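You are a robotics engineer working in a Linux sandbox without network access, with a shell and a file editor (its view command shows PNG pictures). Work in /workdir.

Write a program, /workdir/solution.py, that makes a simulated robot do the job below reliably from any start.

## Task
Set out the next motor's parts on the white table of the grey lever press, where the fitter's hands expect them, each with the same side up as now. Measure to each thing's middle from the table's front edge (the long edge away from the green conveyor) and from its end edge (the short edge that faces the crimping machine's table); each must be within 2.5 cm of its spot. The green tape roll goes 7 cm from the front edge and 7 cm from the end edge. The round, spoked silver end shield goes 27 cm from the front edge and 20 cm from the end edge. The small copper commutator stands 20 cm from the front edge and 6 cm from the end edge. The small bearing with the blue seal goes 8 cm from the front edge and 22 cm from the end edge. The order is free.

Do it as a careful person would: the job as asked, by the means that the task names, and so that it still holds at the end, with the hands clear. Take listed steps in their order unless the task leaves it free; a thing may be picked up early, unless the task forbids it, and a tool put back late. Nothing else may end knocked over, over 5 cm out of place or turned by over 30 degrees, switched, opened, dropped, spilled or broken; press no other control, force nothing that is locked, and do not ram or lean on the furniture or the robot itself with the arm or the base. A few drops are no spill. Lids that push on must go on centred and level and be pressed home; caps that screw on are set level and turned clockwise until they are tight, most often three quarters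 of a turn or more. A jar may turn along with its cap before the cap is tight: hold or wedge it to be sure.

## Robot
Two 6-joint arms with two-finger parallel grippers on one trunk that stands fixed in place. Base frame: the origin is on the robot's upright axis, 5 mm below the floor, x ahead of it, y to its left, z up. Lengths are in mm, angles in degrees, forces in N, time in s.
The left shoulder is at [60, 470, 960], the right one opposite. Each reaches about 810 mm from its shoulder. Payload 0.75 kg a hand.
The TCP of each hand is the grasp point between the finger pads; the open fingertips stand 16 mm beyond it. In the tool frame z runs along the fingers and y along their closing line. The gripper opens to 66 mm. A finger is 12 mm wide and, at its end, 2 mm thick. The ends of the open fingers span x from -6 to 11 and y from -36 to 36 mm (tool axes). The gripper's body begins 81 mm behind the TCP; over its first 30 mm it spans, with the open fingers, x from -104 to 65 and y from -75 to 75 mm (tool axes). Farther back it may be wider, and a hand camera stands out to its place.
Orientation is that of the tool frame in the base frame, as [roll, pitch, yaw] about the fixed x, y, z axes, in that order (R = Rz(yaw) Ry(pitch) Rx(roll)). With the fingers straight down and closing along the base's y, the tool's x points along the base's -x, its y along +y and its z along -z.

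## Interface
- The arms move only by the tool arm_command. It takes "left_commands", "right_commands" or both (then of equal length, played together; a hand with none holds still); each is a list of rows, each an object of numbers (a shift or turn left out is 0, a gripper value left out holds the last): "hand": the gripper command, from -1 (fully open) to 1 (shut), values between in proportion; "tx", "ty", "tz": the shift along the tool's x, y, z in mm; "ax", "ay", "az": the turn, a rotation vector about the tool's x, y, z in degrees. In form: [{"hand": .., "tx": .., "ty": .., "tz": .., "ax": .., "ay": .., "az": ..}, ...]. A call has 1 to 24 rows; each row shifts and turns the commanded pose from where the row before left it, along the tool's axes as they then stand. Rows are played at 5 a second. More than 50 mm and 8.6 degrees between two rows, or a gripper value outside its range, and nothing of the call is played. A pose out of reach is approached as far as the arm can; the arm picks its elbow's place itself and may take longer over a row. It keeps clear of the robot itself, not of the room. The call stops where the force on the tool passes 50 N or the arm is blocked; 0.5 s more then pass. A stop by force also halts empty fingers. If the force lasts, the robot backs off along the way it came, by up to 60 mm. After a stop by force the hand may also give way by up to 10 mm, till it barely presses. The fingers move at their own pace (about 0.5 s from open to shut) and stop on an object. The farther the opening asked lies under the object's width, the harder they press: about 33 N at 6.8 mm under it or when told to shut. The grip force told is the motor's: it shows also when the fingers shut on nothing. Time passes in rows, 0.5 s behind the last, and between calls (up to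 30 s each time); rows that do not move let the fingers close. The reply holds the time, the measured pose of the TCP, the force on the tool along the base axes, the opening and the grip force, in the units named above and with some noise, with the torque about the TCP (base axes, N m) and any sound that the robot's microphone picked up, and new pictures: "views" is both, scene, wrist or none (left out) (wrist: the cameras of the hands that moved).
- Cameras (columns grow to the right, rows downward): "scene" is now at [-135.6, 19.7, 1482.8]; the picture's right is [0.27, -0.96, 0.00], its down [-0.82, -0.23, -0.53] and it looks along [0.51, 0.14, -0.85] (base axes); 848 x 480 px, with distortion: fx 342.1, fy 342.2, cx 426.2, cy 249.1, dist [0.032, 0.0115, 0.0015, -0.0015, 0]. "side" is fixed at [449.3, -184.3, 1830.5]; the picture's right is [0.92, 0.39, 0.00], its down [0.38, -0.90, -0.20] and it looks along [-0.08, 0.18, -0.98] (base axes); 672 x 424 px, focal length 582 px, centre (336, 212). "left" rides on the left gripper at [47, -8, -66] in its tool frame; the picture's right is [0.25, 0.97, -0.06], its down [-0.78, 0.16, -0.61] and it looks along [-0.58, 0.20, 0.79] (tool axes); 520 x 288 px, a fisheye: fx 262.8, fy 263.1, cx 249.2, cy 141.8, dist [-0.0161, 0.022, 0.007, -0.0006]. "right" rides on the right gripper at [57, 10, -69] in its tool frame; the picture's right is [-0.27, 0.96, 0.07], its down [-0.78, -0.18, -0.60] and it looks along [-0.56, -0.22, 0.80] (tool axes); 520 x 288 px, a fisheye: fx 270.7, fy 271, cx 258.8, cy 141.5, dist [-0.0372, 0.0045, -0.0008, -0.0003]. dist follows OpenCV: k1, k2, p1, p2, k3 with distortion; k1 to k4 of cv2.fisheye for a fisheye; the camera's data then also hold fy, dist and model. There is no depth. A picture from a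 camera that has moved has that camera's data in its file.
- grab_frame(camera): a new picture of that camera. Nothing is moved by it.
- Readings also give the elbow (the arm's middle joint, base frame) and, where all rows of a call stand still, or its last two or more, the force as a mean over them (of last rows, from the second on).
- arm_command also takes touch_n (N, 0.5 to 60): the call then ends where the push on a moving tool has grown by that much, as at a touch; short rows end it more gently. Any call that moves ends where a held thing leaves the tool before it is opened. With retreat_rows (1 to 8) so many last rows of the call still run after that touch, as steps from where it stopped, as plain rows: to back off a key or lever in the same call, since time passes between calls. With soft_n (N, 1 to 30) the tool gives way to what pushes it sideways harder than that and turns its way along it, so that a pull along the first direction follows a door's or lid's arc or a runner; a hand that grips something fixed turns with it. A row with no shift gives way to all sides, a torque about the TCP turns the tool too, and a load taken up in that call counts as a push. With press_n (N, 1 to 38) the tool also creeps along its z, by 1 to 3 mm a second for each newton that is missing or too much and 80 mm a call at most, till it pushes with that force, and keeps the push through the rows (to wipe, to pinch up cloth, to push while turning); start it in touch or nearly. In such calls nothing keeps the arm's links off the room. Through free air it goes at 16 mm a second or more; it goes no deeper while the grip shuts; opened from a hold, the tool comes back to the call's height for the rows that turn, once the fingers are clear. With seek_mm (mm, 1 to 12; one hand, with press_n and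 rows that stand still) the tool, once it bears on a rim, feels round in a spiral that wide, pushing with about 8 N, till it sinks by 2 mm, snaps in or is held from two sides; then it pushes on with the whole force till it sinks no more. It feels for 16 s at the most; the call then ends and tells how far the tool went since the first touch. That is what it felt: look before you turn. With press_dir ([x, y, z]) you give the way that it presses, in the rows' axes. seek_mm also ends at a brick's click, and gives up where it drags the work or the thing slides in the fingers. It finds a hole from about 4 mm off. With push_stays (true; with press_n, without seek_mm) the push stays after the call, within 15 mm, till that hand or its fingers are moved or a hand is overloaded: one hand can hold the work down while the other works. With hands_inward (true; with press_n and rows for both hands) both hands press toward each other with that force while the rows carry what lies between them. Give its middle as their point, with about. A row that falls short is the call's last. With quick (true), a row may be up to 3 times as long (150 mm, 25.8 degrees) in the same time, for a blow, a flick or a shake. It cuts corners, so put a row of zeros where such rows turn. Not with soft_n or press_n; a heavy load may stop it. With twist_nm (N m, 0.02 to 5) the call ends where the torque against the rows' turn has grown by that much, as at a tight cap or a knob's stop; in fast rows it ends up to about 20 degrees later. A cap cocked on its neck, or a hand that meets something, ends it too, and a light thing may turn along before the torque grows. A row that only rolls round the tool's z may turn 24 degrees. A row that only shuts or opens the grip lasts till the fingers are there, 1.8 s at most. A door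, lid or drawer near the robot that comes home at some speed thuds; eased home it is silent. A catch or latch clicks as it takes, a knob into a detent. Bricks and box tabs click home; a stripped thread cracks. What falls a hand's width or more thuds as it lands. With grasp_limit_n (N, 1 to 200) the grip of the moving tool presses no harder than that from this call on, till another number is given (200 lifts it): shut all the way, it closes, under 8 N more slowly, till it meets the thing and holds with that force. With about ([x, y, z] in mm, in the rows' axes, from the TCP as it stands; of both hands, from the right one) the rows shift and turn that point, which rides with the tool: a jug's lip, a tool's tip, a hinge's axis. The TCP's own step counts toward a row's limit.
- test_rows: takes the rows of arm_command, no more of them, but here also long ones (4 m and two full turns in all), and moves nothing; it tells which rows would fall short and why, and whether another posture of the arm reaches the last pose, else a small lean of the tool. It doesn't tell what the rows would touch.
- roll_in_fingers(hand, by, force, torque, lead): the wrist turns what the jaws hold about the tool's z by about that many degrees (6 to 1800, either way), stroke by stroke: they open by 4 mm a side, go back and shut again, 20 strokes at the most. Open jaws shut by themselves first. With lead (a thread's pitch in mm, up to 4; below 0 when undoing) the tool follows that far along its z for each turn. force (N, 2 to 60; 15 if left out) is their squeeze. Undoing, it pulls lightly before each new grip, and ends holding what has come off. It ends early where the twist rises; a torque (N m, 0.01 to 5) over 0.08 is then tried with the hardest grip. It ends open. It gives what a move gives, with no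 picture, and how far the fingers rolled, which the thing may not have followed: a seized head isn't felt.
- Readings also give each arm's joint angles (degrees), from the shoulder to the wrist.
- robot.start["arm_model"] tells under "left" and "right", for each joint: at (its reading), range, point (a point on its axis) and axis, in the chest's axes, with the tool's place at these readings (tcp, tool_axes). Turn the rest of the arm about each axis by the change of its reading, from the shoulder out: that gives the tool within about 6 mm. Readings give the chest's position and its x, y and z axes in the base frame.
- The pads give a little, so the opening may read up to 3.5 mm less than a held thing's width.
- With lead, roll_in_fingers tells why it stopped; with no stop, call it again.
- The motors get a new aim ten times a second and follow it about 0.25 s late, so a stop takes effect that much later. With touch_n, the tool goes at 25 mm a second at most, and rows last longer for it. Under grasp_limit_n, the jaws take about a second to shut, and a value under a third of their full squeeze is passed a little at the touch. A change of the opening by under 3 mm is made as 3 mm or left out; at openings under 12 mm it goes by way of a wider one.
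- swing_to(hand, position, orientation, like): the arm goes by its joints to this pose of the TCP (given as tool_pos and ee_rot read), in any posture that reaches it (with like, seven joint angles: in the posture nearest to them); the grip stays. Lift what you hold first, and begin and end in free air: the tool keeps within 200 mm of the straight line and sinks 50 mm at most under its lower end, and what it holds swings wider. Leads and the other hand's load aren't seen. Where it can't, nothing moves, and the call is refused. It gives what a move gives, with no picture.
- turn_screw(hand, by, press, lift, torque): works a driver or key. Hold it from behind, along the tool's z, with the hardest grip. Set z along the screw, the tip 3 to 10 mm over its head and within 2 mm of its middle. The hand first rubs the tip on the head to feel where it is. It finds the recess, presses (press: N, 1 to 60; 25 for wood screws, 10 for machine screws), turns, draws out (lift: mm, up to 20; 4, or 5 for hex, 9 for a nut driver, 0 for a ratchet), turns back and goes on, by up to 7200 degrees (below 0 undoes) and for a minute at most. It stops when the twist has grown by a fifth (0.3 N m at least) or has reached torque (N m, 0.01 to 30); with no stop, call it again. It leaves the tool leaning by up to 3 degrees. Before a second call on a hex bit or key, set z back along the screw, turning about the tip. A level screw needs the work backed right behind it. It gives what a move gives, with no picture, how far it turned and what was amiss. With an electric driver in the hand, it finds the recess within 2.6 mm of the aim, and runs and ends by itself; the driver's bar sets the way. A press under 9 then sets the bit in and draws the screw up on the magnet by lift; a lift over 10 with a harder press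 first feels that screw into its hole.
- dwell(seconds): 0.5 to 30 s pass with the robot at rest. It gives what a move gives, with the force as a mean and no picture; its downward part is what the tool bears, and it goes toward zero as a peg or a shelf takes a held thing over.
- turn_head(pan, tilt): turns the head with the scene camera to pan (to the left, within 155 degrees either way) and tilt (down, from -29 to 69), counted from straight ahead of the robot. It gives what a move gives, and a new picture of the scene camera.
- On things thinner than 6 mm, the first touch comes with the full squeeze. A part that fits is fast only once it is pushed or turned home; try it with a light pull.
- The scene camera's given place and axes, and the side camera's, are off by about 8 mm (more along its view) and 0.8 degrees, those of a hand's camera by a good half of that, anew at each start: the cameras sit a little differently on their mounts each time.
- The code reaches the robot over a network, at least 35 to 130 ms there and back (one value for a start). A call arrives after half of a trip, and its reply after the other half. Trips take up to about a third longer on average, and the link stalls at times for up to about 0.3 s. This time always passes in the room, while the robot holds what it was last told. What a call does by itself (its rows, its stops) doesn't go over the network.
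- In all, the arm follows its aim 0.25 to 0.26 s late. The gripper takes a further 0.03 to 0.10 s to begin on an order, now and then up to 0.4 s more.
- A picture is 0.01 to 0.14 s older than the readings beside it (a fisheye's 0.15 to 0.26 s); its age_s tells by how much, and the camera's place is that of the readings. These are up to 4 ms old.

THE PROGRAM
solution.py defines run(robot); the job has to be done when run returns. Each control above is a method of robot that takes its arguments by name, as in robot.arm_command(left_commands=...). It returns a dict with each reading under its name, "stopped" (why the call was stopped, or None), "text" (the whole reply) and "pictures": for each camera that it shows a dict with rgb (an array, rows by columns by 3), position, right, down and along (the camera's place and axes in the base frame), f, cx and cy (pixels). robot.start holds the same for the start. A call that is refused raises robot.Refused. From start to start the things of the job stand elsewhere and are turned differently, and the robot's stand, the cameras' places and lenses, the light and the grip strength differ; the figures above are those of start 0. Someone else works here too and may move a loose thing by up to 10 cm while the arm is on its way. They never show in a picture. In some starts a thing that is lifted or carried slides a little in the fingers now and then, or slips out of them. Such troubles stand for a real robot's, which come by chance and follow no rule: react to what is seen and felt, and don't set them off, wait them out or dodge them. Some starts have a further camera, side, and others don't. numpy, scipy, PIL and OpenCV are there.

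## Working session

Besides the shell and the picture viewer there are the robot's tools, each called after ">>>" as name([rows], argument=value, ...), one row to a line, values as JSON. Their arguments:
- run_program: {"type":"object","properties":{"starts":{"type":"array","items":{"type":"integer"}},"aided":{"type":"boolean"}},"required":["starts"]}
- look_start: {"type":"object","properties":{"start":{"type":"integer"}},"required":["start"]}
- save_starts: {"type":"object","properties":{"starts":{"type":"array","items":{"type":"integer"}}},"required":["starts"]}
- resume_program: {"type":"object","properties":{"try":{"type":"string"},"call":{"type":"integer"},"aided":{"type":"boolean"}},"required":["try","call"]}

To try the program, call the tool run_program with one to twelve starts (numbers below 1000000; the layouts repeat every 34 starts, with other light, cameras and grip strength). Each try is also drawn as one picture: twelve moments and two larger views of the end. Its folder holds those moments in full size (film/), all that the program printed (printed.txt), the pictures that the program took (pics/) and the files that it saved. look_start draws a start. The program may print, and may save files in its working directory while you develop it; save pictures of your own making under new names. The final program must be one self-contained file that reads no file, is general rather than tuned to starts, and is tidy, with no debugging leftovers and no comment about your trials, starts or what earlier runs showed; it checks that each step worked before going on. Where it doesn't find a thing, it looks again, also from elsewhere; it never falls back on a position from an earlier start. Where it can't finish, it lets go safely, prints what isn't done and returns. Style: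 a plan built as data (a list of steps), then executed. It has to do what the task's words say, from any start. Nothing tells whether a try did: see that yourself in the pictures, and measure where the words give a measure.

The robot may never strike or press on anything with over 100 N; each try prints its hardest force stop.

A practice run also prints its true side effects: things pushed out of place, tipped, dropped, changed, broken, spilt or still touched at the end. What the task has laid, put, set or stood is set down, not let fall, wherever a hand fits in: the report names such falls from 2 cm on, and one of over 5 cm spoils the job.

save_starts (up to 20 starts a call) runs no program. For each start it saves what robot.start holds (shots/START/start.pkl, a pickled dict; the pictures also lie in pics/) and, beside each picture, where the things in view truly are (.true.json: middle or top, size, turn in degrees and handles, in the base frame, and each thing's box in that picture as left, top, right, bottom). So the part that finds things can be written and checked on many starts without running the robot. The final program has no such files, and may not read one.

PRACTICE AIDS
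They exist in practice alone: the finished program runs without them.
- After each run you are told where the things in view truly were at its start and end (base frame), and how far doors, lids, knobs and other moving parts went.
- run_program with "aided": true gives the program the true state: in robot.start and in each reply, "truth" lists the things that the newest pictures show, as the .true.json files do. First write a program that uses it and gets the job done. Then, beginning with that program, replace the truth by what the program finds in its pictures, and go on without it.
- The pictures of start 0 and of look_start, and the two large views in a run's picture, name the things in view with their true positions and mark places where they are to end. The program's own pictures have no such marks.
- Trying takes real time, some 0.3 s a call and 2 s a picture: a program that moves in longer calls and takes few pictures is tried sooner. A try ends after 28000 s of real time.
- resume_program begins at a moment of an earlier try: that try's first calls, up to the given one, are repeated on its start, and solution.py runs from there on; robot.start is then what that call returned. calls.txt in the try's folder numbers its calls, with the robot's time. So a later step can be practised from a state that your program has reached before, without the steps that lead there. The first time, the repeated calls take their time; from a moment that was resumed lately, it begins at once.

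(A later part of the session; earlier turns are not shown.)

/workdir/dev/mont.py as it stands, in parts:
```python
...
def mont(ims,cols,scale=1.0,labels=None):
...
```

View /workdir/dev/m1.png

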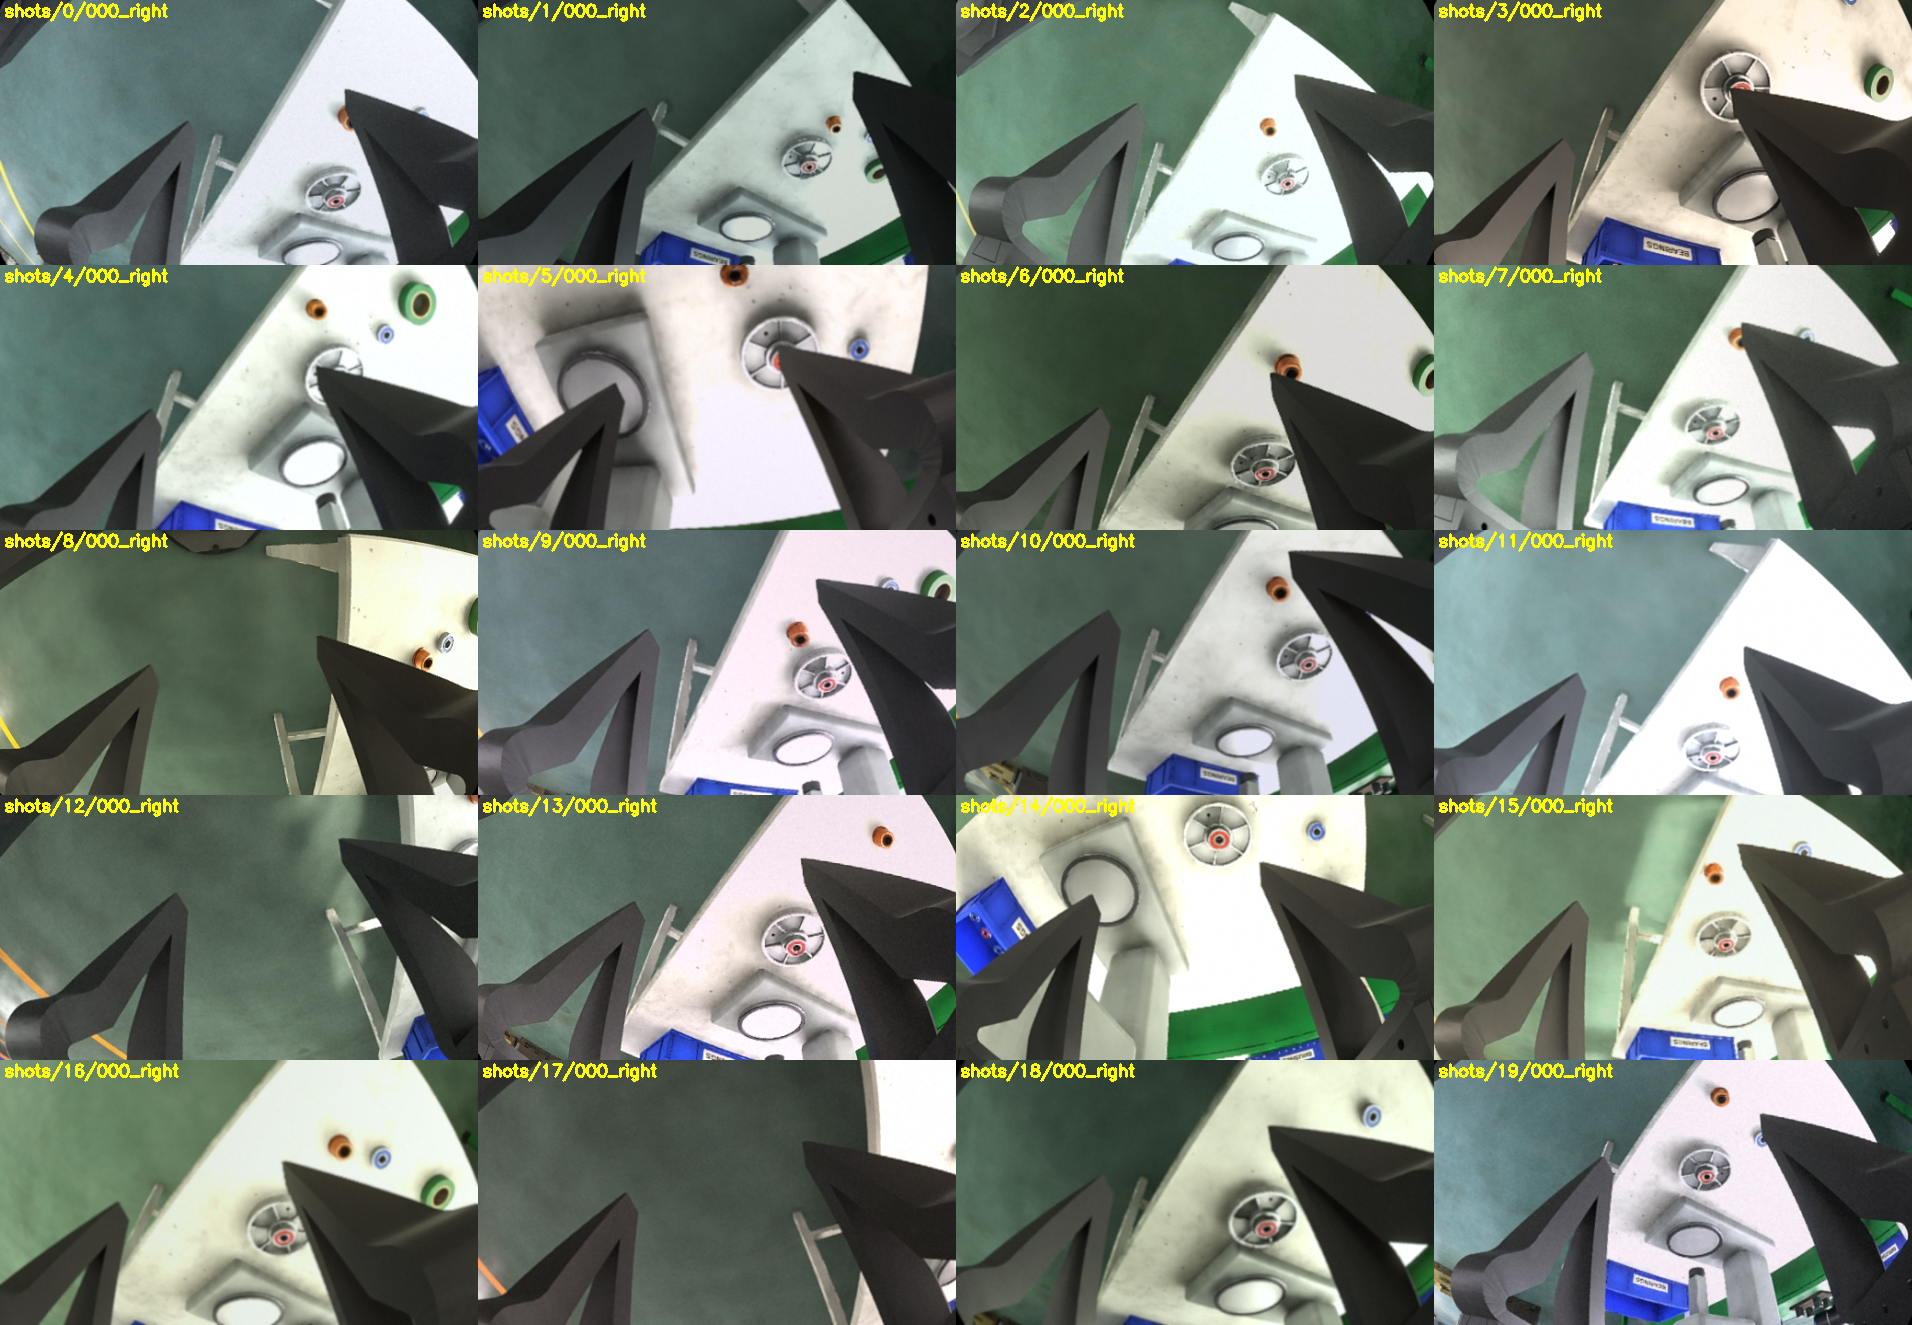

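View /workdir/dev/m2.png

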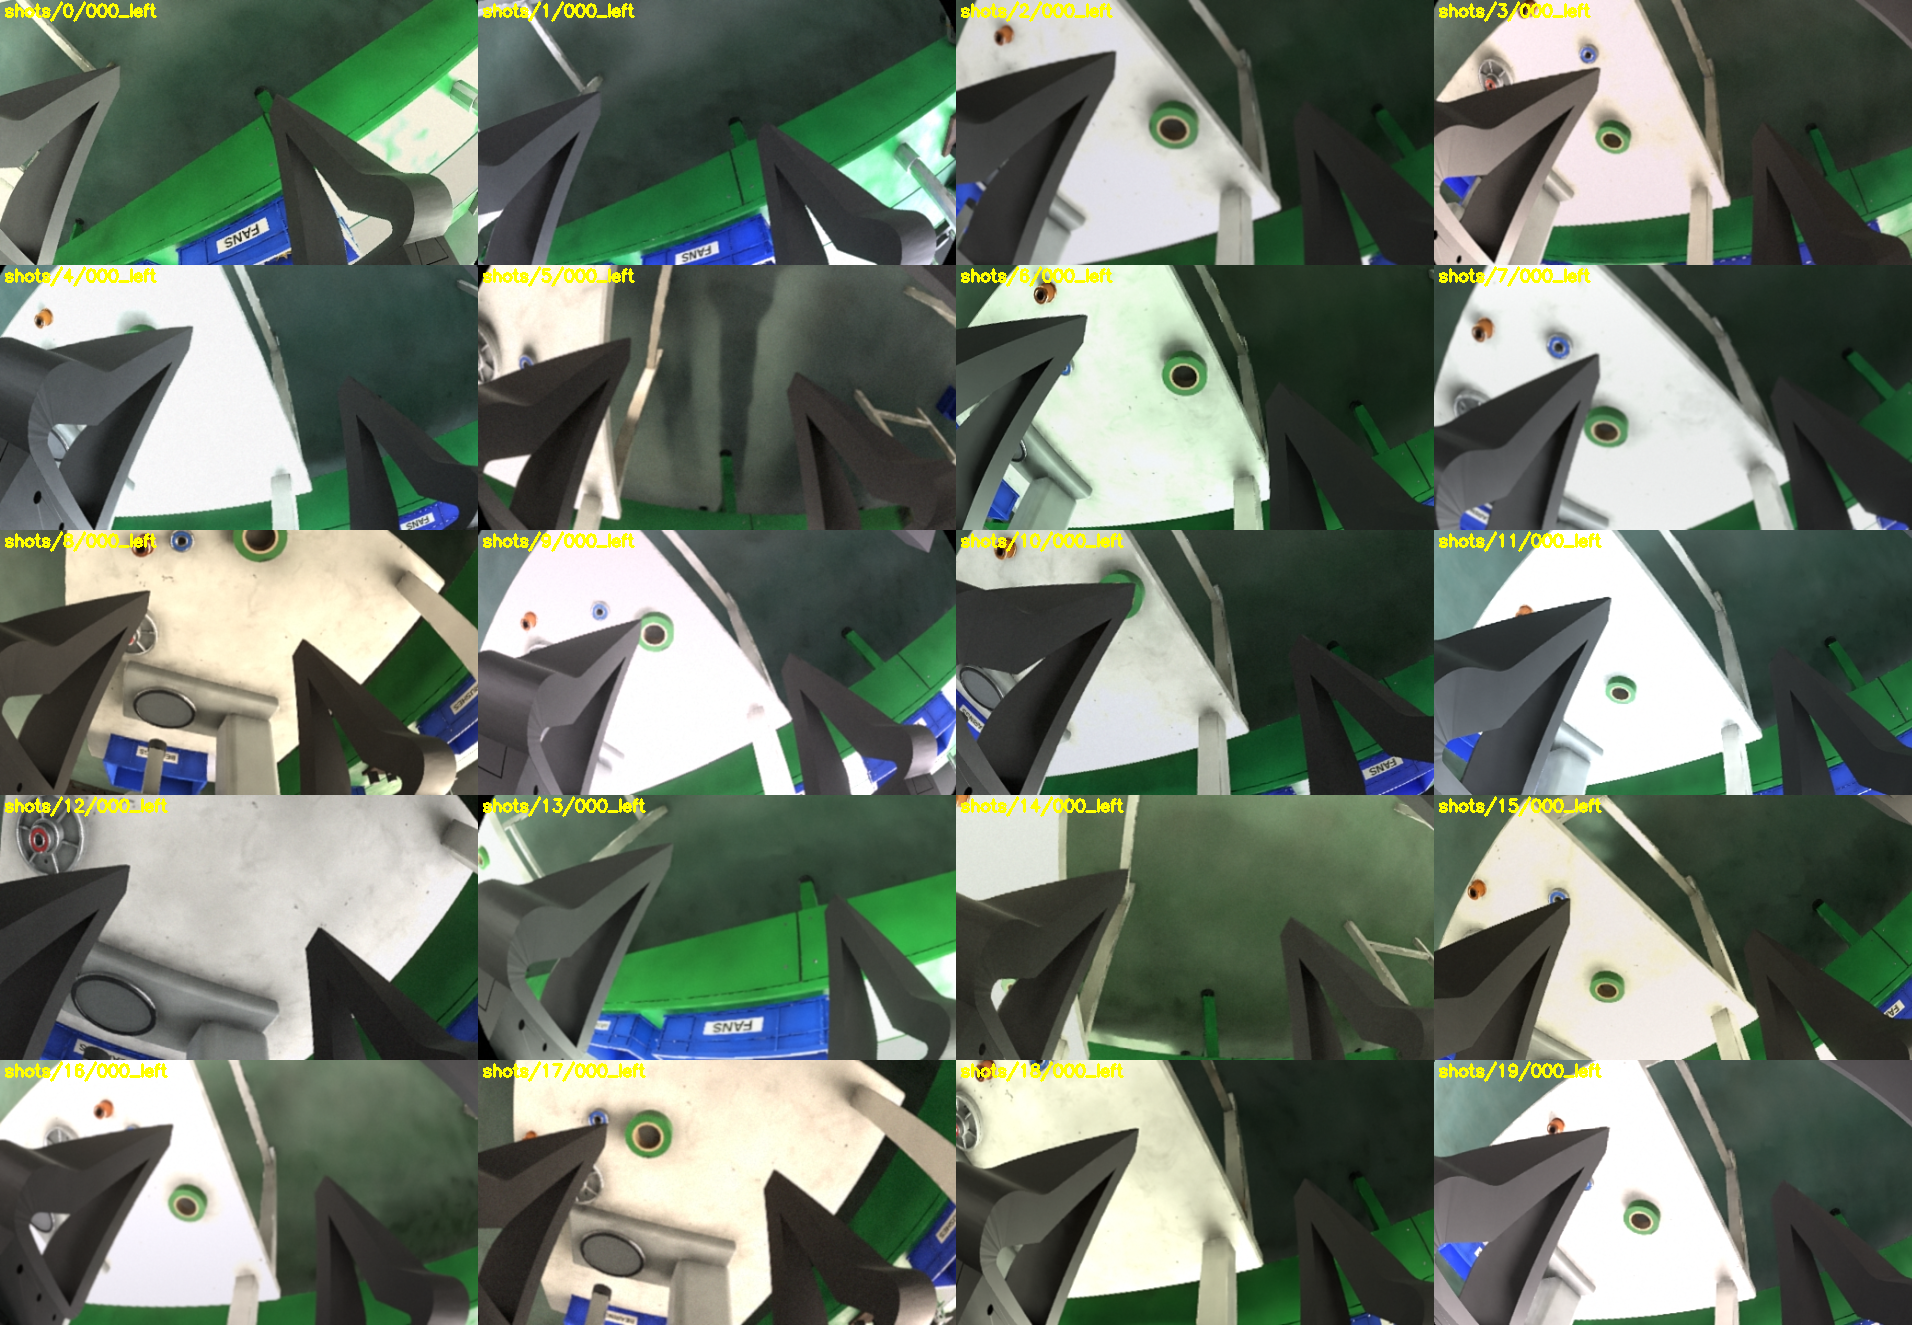

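View /workdir/dev/c1.png

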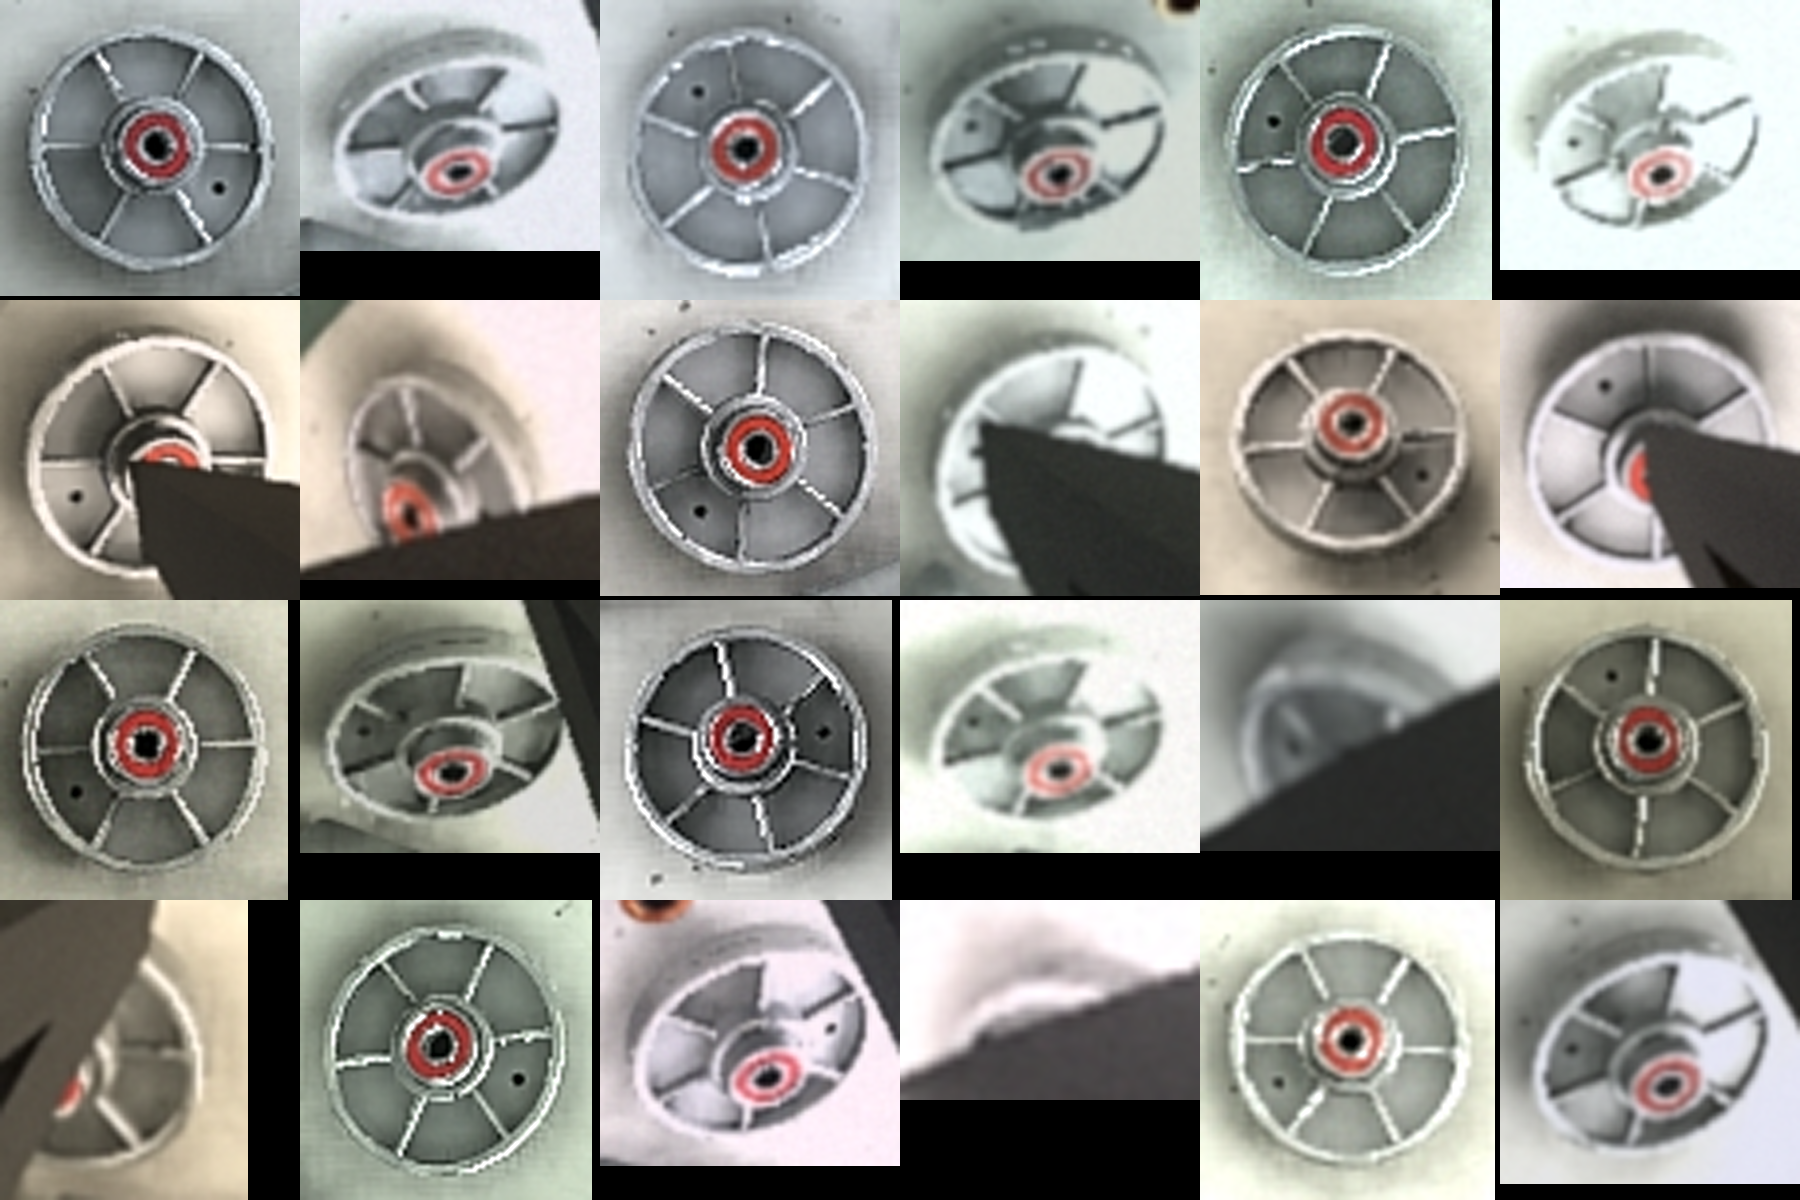

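```bash
cd /workdir && cat > dev/geo.py <<'E'
import numpy as np, cv2, json, pickle
from scipy.spatial.transform import Rotation as Rot
class Cam:
    def __init__(s,p):
        s.p=np.array(p['position'],float)
        R=np.array([p['right'],p['down'],p['along']],float).T
        u,_,vt=np.linalg.svd(R); s.R=u@vt
        s.f=np.array([p['f'],p.get('fy',p['f'])]); s.c=np.array([p['cx'],p['cy']])
        s.d=np.array(p.get('dist',[0]*5),float); s.fish=p.get('model')=='fisheye'
        s.rgb=p.get('rgb')
    def pc(s,X):
        X=np.asarray(X,float)
        if s.fish:
            r=np.hypot(X[...,0],X[...,1])+1e-12; t=np.arctan2(r,X[...,2]); k=s.d
            td=t*(1+k[0]*t**2+k[1]*t**4+k[2]*t**6+k[3]*t**8)
            q=X[...,:2]*(td/r)[...,None]
        else:
            x=X[...,0]/X[...,2];y=X[...,1]/X[...,2];r2=x*x+y*y;k1,k2,p1,p2,k3=s.d
            g=1+k1*r2+k2*r2**2+k3*r2**3
            q=np.stack([x*g+2*p1*x*y+p2*(r2+2*x*x),y*g+p1*(r2+2*y*y)+2*p2*x*y],-1)
        return q*s.f+s.c
    def proj(s,X): return s.pc((np.asarray(X,float)-s.p)@s.R)
    def ray(s,uv):
        uv=np.asarray(uv,float); K=np.array([[s.f[0],0,s.c[0]],[0,s.f[1],s.c[1]],[0,0,1]])
        if s.fish:
            q=(uv-s.c)/s.f; td=np.linalg.norm(q,axis=-1)+1e-12;t=td.copy();k=s.d
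            for _ in range(12): t=td/(1+k[0]*t**2+k[1]*t**4+k[2]*t**6+k[3]*t**8)
            d=np.concatenate([q*(np.sin(t)/td)[...,None],np.cos(t)[...,None]],-1)
        else:
            q=cv2.undistortPoints(uv.reshape(-1,1,2),K,s.d).reshape(uv.shape)
            d=np.concatenate([q,np.ones(q.shape[:-1]+(1,))],-1); d/=np.linalg.norm(d,axis=-1,keepdims=True)
        return d@s.R.T
    def onz(s,uv,z):
        d=s.ray(uv); return s.p+d*((z-s.p[2])/d[...,2])[...,None]
def load(s):
    d=pickle.load(open(f'/workdir/shots/{s}/start.pkl','rb'))
    T={c:{x['name']:x for x in json.load(open(f'/workdir/shots/{s}/pics/000_{c}.true.json'))['things']} for c in d['pictures']}
    return d,T
def frame(t):
    x=t['lever press table'];a=np.radians(x['yaw']);u=np.array([np.cos(a),np.sin(a),0]);v=np.array([-u[1],u[0],0])
    return np.array(x['top'])-180*u-200*v,u,v
def ortho(cam,C,u,v,ur,vr,mm=1.0,dz=0):
    U,V=np.meshgrid(np.arange(*ur,mm),np.arange(*vr,mm)[::-1])
    P=C+U[...,None]*u+V[...,None]*v+[0,0,dz]
    q=cam.proj(P).astype(np.float32)
    return cv2.remap(cam.rgb,q[...,0],q[...,1],cv2.INTER_LINEAR)
E
cat > dev/a1.py <<'E'
import sys; sys.path.insert(0,'dev')
from geo import *; from mont import mont
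ims=[]
for s in range(20):
    d,T=load(s); t={}
    for c in T: t.update(T[c])
    C,u,v=frame(t)
    print(s,C.round(),t['lever press table']['yaw'],' '.join(f"{n[:6] if 'lever' not in n else n[-5:]}({(np.array(x['centre'])-C)@u:.0f},{(np.array(x['centre'])-C)@v:.0f},{x['centre'][2]-C[2]:.0f})" for n,x in t.items() if 'centre' in x and 'press-fit' not in n))
    o=ortho(Cam(d['pictures']['scene']),C,u,v,(-100,1100),(-100,700),2.5)[...,::-1].copy()
    cv2.rectangle(o,(40,280),(40+360,280-220),(0,0,255),1)
    ims.append(o)
cv2.imwrite('dev/m1.png',mont(ims,4,1,list(range(20))))
E
python3 dev/a1.py
```

```text
0 [273.  -6. 785.] -42.0 insula(126,313,10) shield(294,154,10) copper(170,87,11) blue-s(116,193,5) s ram(450,218,265)
1 [285.  14. 775.] -48.0 insula(155,329,9) shield(230,176,10) copper(148,154,11) blue-s(114,235,5)
2 [273.  -6. 787.] -40.0 insula(43,350,10) shield(230,185,10) copper(157,91,11) blue-s(112,227,5)
3 [237. -46. 779.] -51.0 insula(150,299,10) shield(320,83,10) copper(158,15,11) blue-s(102,137,5) s ram(450,218,265)
4 [246.  -7. 790.] -50.0 insula(134,170,10) shield(311,141,9) copper(253,49,10) blue-s(208,163,4) s ram(450,221,265)
5 [ 193. -161.  775.] -90.0 insula(66,336,9) shield(222,206,10) copper(268,105,10) blue-s(113,208,5) s ram(450,222,265)
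6 [281.  60. 775.] -46.0 insula(44,262,8) shield(298,141,9) copper(164,70,10) blue-s(206,175,4) s ram(450,222,265)
7 [298.  37. 774.] -40.0 insula(150,258,9) shield(301,101,10) copper(152,45,10) blue-s(98,139,5)
8 [232. 167. 778.] -5.0 insula(94,266,10) shield(301,130,9) copper(155,129,10) blue-s(135,176,4) s ram(450,222,265)
9 [266.  57. 786.] -38.0 insula(80,246,9) shield(289,155,10) copper(237,75,11) blue-s(124,163,5) s ram(451,219,265)
10 [273. -14. 778.] -46.0 insula(47,231,10) shield(230,185,10) copper(165,73,11) blue-s(120,224,5) s ram(450,222,265)
11 [300.  18. 778.] -43.0 insula(170,285,9) shield(311,113,10) copper(204,65,11) blue-s(147,152,5) s ram(450,222,265)
12 [184. 188. 778.] -2.0 insula(37,161,9) shield(254,92,10) copper(144,98,11) blue-s(120,149,5) s ram(449,220,265)
13 [252. -53. 776.] -50.0 insula(114,326,9) shield(295,135,10) copper(98,130,10) blue-s(168,161,5) s ram(450,220,265)
14 [ 214. -182.  770.] -86.0 insula(88,354,9) shield(258,199,10) copper(137,70,10) blue-s(106,224,5) s ram(449,221,265) lever(513,309,468)
15 [294.  13. 786.] -38.0 insula(146,294,9) shield(266,90,10) copper(159,22,10) blue-s(74,134,5)
16 [249. -54. 790.] -49.0 insula(84,310,9) shield(285,145,10) copper(151,119,11) blue-s(122,176,5) s ram(451,220,265)
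17 [229. 196. 779.] -1.0 insula(207,245,10) shield(313,139,10) copper(264,45,11) blue-s(205,167,5) s ram(450,219,265)
18 [223. 109. 789.] -50.0 insula(223,336,9) shield(316,139,10) copper(204,117,10) blue-s(117,164,5) s ram(450,221,265)
19 [245. -27. 774.] -47.0 insula(122,271,9) shield(294,127,9) copper(170,59,9) blue-s(183,168,4) s ram(450,219,265)
```

View /workdir/dev/m1.png

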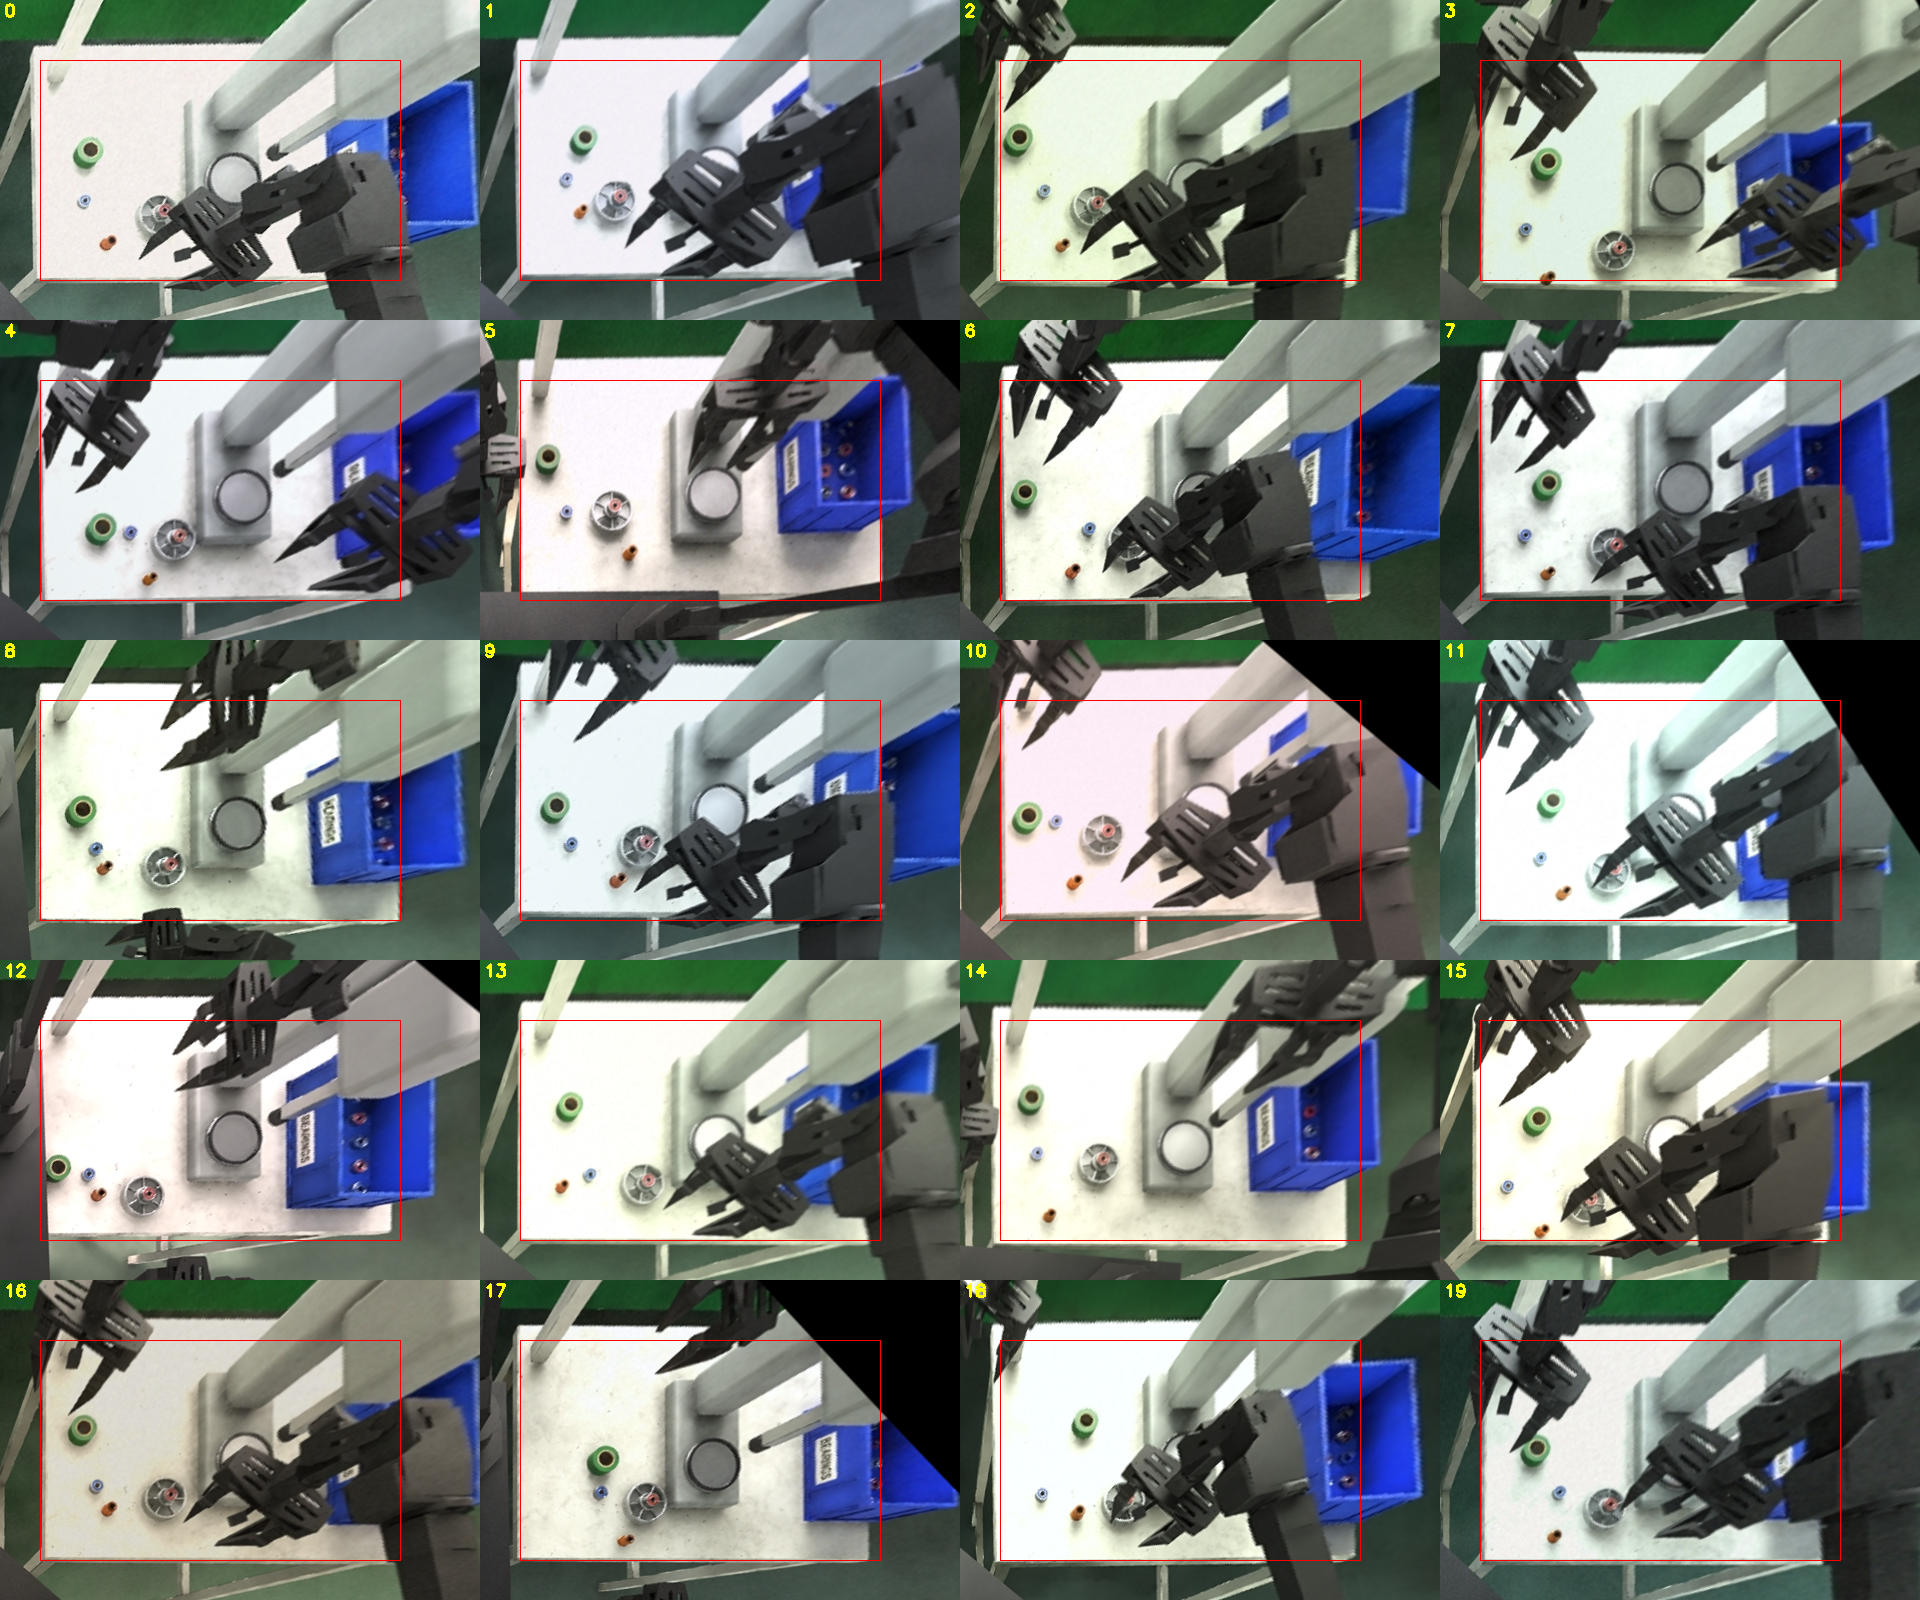

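```bash
cd /workdir && cat > dev/a2.py <<'E'
import sys; sys.path.insert(0,'dev')
from geo import *; from mont import mont
from scipy.optimize import least_squares
N=['insulating tape','shield with bearing','copper commutator','blue-sealed bearing']
def cyl(x):
    a=np.linspace(0,2*np.pi,48);r=x['size'][0]/2;c=x['centre']
    return np.vstack([np.c_[c[0]+r*np.cos(a),c[1]+r*np.sin(a),0*a+z] for z in x['foot_top_z']])
for s in range(20):
    d,T=load(s)
    for cn in ['scene','side','right','left']:
        cam=Cam(d['pictures'][cn]); xs=[x for n,x in T[cn].items() if n in N and 'box' in x]
        if len(xs)<3: continue
        def res(p):
            c=Cam(d['pictures'][cn]); c.p=c.p+p[:3]; c.R=Rot.from_rotvec(np.radians(p[3:])).as_matrix()@c.R
            r=[]
            for x in xs:
                q=c.proj(cyl(x)); r+=list(np.r_[q.min(0),q.max(0)]-x['box'])
            return np.r_[np.array(r)/0.6,p[:3]/10,p[3:]/5]
        o=least_squares(res,np.zeros(6))
        if cn in('left','right'): print(s,cn,len(xs),o.x.round(1),'rms',np.sqrt((o.fun[:-6]**2).mean()).round(2),'f',cam.f,cam.rgb.shape)
E
python3 dev/a2.py
python3 - <<'E'
import sys; sys.path.insert(0,'/workdir/dev')
from geo import *
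for s in range(20):
    d,T=load(s)
    o=[]
    for h in ['left','right']:
        c=Cam(d['pictures'][h]);R=Rot.from_euler('xyz',d[h+'_ee_rot'],degrees=True).as_matrix()
        o+=[(R.T@(c.p-d[h+'_tool_pos'])).round(),(R.T@c.R[:,2]).round(2)]
    c=d['pictures']['scene']
    print(s,*o,c['f'],c['rgb'].shape,d['arm_model']['left']['point'][1],d['left_width'])
E
```

```text
0 right 3 [ 2.6 23.7 -3.1 -1.9  1.6 -7.1] rms 5.92 f [270.7 271. ] (288, 520, 3)
1 right 4 [ -5.3 -10.2  25.3   0.2   0.3   3.2] rms 2.93 f [290.4 290.7] (288, 520, 3)
3 right 4 [-6.3  6.7 -6.7 -2.3 -1.7 -2.4] rms 5.65 f [274.4 274.8] (288, 520, 3)
3 left 4 [-30.7   0.4 -33.2  -0.9  -7.7   1.6] rms 3.69 f [278.2 278.6] (288, 520, 3)
4 right 4 [-11.3  20.9   2.   -1.5  -3.   -1.5] rms 4.38 f [285.8 286.1] (288, 520, 3)
5 right 3 [-6.9  4.4  8.1 -3.2 -0.9  5.5] rms 0.99 f [283.6 283.9] (288, 520, 3)
6 right 3 [16.9 10.6 16.3 -3.4  2.8 -2.3] rms 1.94 f [294.2 294.6] (288, 520, 3)
6 left 3 [14.2 25.1 -6.7 -5.1  2.5 -2.7] rms 4.85 f [294.1 294.4] (288, 520, 3)
7 right 3 [ 1.2 14.1  4.5  1.2  0.3 -3.8] rms 3.98 f [268.9 269.2] (288, 520, 3)
7 left 4 [-32.  -15.2 -30.1   1.3  -6.1   5.6] rms 10.05 f [294.6 295. ] (288, 520, 3)
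8 right 3 [12.7  2.2  4.1  2.5  7.   0.3] rms 3.31 f [264.8 265.1] (288, 520, 3)
8 left 4 [-14.1  68.3 -25.2  -9.2  -6.9  -6.8] rms 8.03 f [268.7 269. ] (288, 520, 3)
9 right 4 [  4.3  -2.3 -10.3   1.3  -2.4  -1.3] rms 4.5 f [275.9 276.2] (288, 520, 3)
9 left 4 [-145.2  -94.2  -82.2   10.1  -24.3    8. ] rms 11.69 f [277.1 277.4] (288, 520, 3)
12 right 3 [-180.4   72.8   -3.7   -5.9  -19.5  -22.2] rms 15.02 f [270.9 271.3] (288, 520, 3)
12 left 4 [-38.9 -26.9   1.    7.1  -8.2   5.3] rms 13.89 f [296.6 296.9] (288, 520, 3)
14 right 3 [-5.5  7.3  2.3 -2.6 -1.6 -1.4] rms 3.46 f [289.  289.4] (288, 520, 3)
14 left 3 [-45.9 -19.1 -33.7  -2.4  -4.8   7.4] rms 10.57 f [295.1 295.5] (288, 520, 3)
15 right 3 [-5.9  2.8 -4.3 -0.2 -2.5 -0.1] rms 1.81 f [300.6 300.9] (288, 520, 3)
15 left 4 [-52.8   5.7 -60.6  -2.5  -8.5   3.9] rms 18.03 f [295.3 295.7] (288, 520, 3)
16 right 4 [-11.5   7.2 -16.2  -1.8  -3.    2.7] rms 3.72 f [279.9 280.3] (288, 520, 3)
16 left 4 [-72.6 -14.1 -43.7  -4.6  -8.8  10.1] rms 11.62 f [281.2 281.5] (288, 520, 3)
17 left 4 [-16.3  49.4 -27.7  -6.1  -3.5  -4.2] rms 12.85 f [294.  294.3] (288, 520, 3)
18 left 3 [  -1.1  -26.2 -102.    -8.3   -8.3    2.1] rms 7.48 f [301.4 301.7] (288, 520, 3)
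19 right 3 [-1.8 -6.7  6.8 -0.2 -1.5  4.9] rms 1.51 f [266.3 266.6] (288, 520, 3)
19 left 3 [ 5.4 11.7 -0.1 -5.5  1.4 -0.3] rms 5.12 f [285.6 285.9] (288, 520, 3)
0 [ 47.  -8. -65.] [-0.58  0.2   0.79] [ 58.  11. -68.] [-0.56 -0.21  0.8 ] 342.1 (480, 848, 3) [60.0, 470.0, 0.0] 65.9
1 [ 53.  -8. -68.] [-0.56  0.17  0.81] [ 47.  11. -65.] [-0.59 -0.19  0.79] 349.5 (480, 848, 3) [60.0, 470.0, 0.0] 66.0
2 [ 51. -11. -68.] [-0.64  0.1   0.76] [ 53.   9. -65.] [-0.56 -0.19  0.81] 350.8 (480, 848, 3) [60.0, 470.0, 0.0] 66.0
3 [ 50.  -7. -64.] [-0.6   0.11  0.79] [ 53.  19. -69.] [-0.54 -0.08  0.84] 399.3 (480, 848, 3) [60.0, 470.0, 0.0] 65.9
4 [ 46. -18. -67.] [-0.62  0.11  0.78] [ 53.  11. -67.] [-0.53 -0.12  0.84] 353.6 (480, 848, 3) [60.0, 470.0, 0.0] 66.0
5 [ 51.  -7. -70.] [-0.57  0.19  0.8 ] [ 49.  16. -66.] [-0.55 -0.08  0.83] 397.6 (480, 848, 3) [60.0, 470.0, 0.0] 66.1
6 [ 47.  -6. -65.] [-0.55  0.17  0.81] [ 53.  17. -66.] [-0.5  -0.18  0.85] 409.6 (480, 848, 3) [60.0, 470.0, 0.0] 65.9
7 [ 56.  -9. -69.] [-0.6   0.09  0.79] [ 54.  13. -67.] [-0.63 -0.1   0.77] 420.2 (480, 848, 3) [60.0, 470.0, 0.0] 65.9
8 [ 51. -14. -69.] [-0.6   0.22  0.77] [ 55.   9. -64.] [-0.54 -0.11  0.84] 332.5 (480, 848, 3) [60.0, 470.0, 0.0] 66.0
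9 [ 49. -15. -69.] [-0.55  0.2   0.81] [ 54.  17. -68.] [-0.58 -0.21  0.79] 299.9 (480, 848, 3) [60.0, 470.0, 0.0] 66.0
10 [ 45. -17. -67.] [-0.52  0.14  0.84] [ 46.  15. -66.] [-0.62 -0.21  0.76] 419.0 (480, 848, 3) [60.0, 470.0, 0.0] 66.1
11 [ 49. -16. -69.] [-0.61  0.11  0.78] [ 55.  18. -71.] [-0.5  -0.17  0.85] 378.4 (480, 848, 3) [60.0, 470.0, 0.0] 65.9
12 [ 47. -11. -64.] [-0.5   0.19  0.84] [ 52.   9. -69.] [-0.61 -0.21  0.76] 330.1 (480, 848, 3) [60.0, 470.0, 0.0] 65.9
13 [ 53. -13. -67.] [-0.65  0.11  0.75] [ 50.  20. -69.] [-0.54 -0.21  0.81] 395.7 (480, 848, 3) [60.0, 470.0, 0.0] 66.0
14 [ 50. -18. -68.] [-0.55  0.15  0.82] [ 56.  14. -69.] [-0.59 -0.1   0.8 ] 354.7 (480, 848, 3) [60.0, 470.0, 0.0] 66.1
15 [ 56. -17. -70.] [-0.53  0.17  0.83] [ 52.  14. -68.] [-0.64 -0.17  0.75] 370.9 (480, 848, 3) [60.0, 470.0, 0.0] 66.0
16 [ 53. -12. -68.] [-0.61  0.1   0.79] [ 50.  19. -67.] [-0.52 -0.1   0.85] 409.0 (480, 848, 3) [60.0, 470.0, 0.0] 66.0
17 [ 48.  -8. -69.] [-0.57  0.2   0.8 ] [ 51.  14. -65.] [-0.55 -0.12  0.83] 369.6 (480, 848, 3) [60.0, 470.0, 0.0] 66.1
18 [ 57. -12. -69.] [-0.61  0.1   0.78] [ 49.  16. -69.] [-0.55 -0.16  0.82] 323.7 (480, 848, 3) [60.0, 470.0, 0.0] 65.9
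19 [ 51. -18. -69.] [-0.56  0.12  0.82] [ 49.   7. -69.] [-0.63 -0.19  0.75] 314.8 (480, 848, 3) [60.0, 470.0, 0.0] 66.1
```

>>> look_start(start=5)

```text
time: 0.0
left_tool_pos: [284.3, -55.7, 942.7]
left_ee_rot: [179.1, -0.4, -180.0]
left_wrist_force: [-0.6, 2.3, -1.2]
left_ft_torque: [-0.05, -0.05, -0.03]
left_width: 66.1
left_grasp_force: 0.0
left_joint angles: [66.9, 55.6, 0.0, 22.4, 0.0, 102.9, 66.8]
left_elbow: [169.9, 210.9, 1080.0]
right_tool_pos: [317.9, -457.4, 998.9]
right_ee_rot: [180.0, -0.6, 179.7]
right_wrist_force: [0.0, -0.4, -0.4]
right_ft_torque: [0.0, -0.01, 0.0]
right_width: 66.1
right_grasp_force: 0.0
right_joint angles: [2.8, -17.3, 0.0, 120.0, 0.0, 78.0, 3.0]
right_elbow: [27.1, -471.9, 1264.2]
chest position: [0.2, 0.2, 960.0]
chest axes: [[1.0, 0.0, 0.0], [0.0, 1.0, 0.0], [0.0, 0.0, 1.0]]
head pan, tilt: [-47.1, 56.7]
pictures: runs/002_start5/pics/000_scene.png, runs/002_start5/pics/000_right.png, runs/002_start5/pics/000_left.png, runs/002_start5/pics/000_side.png
```

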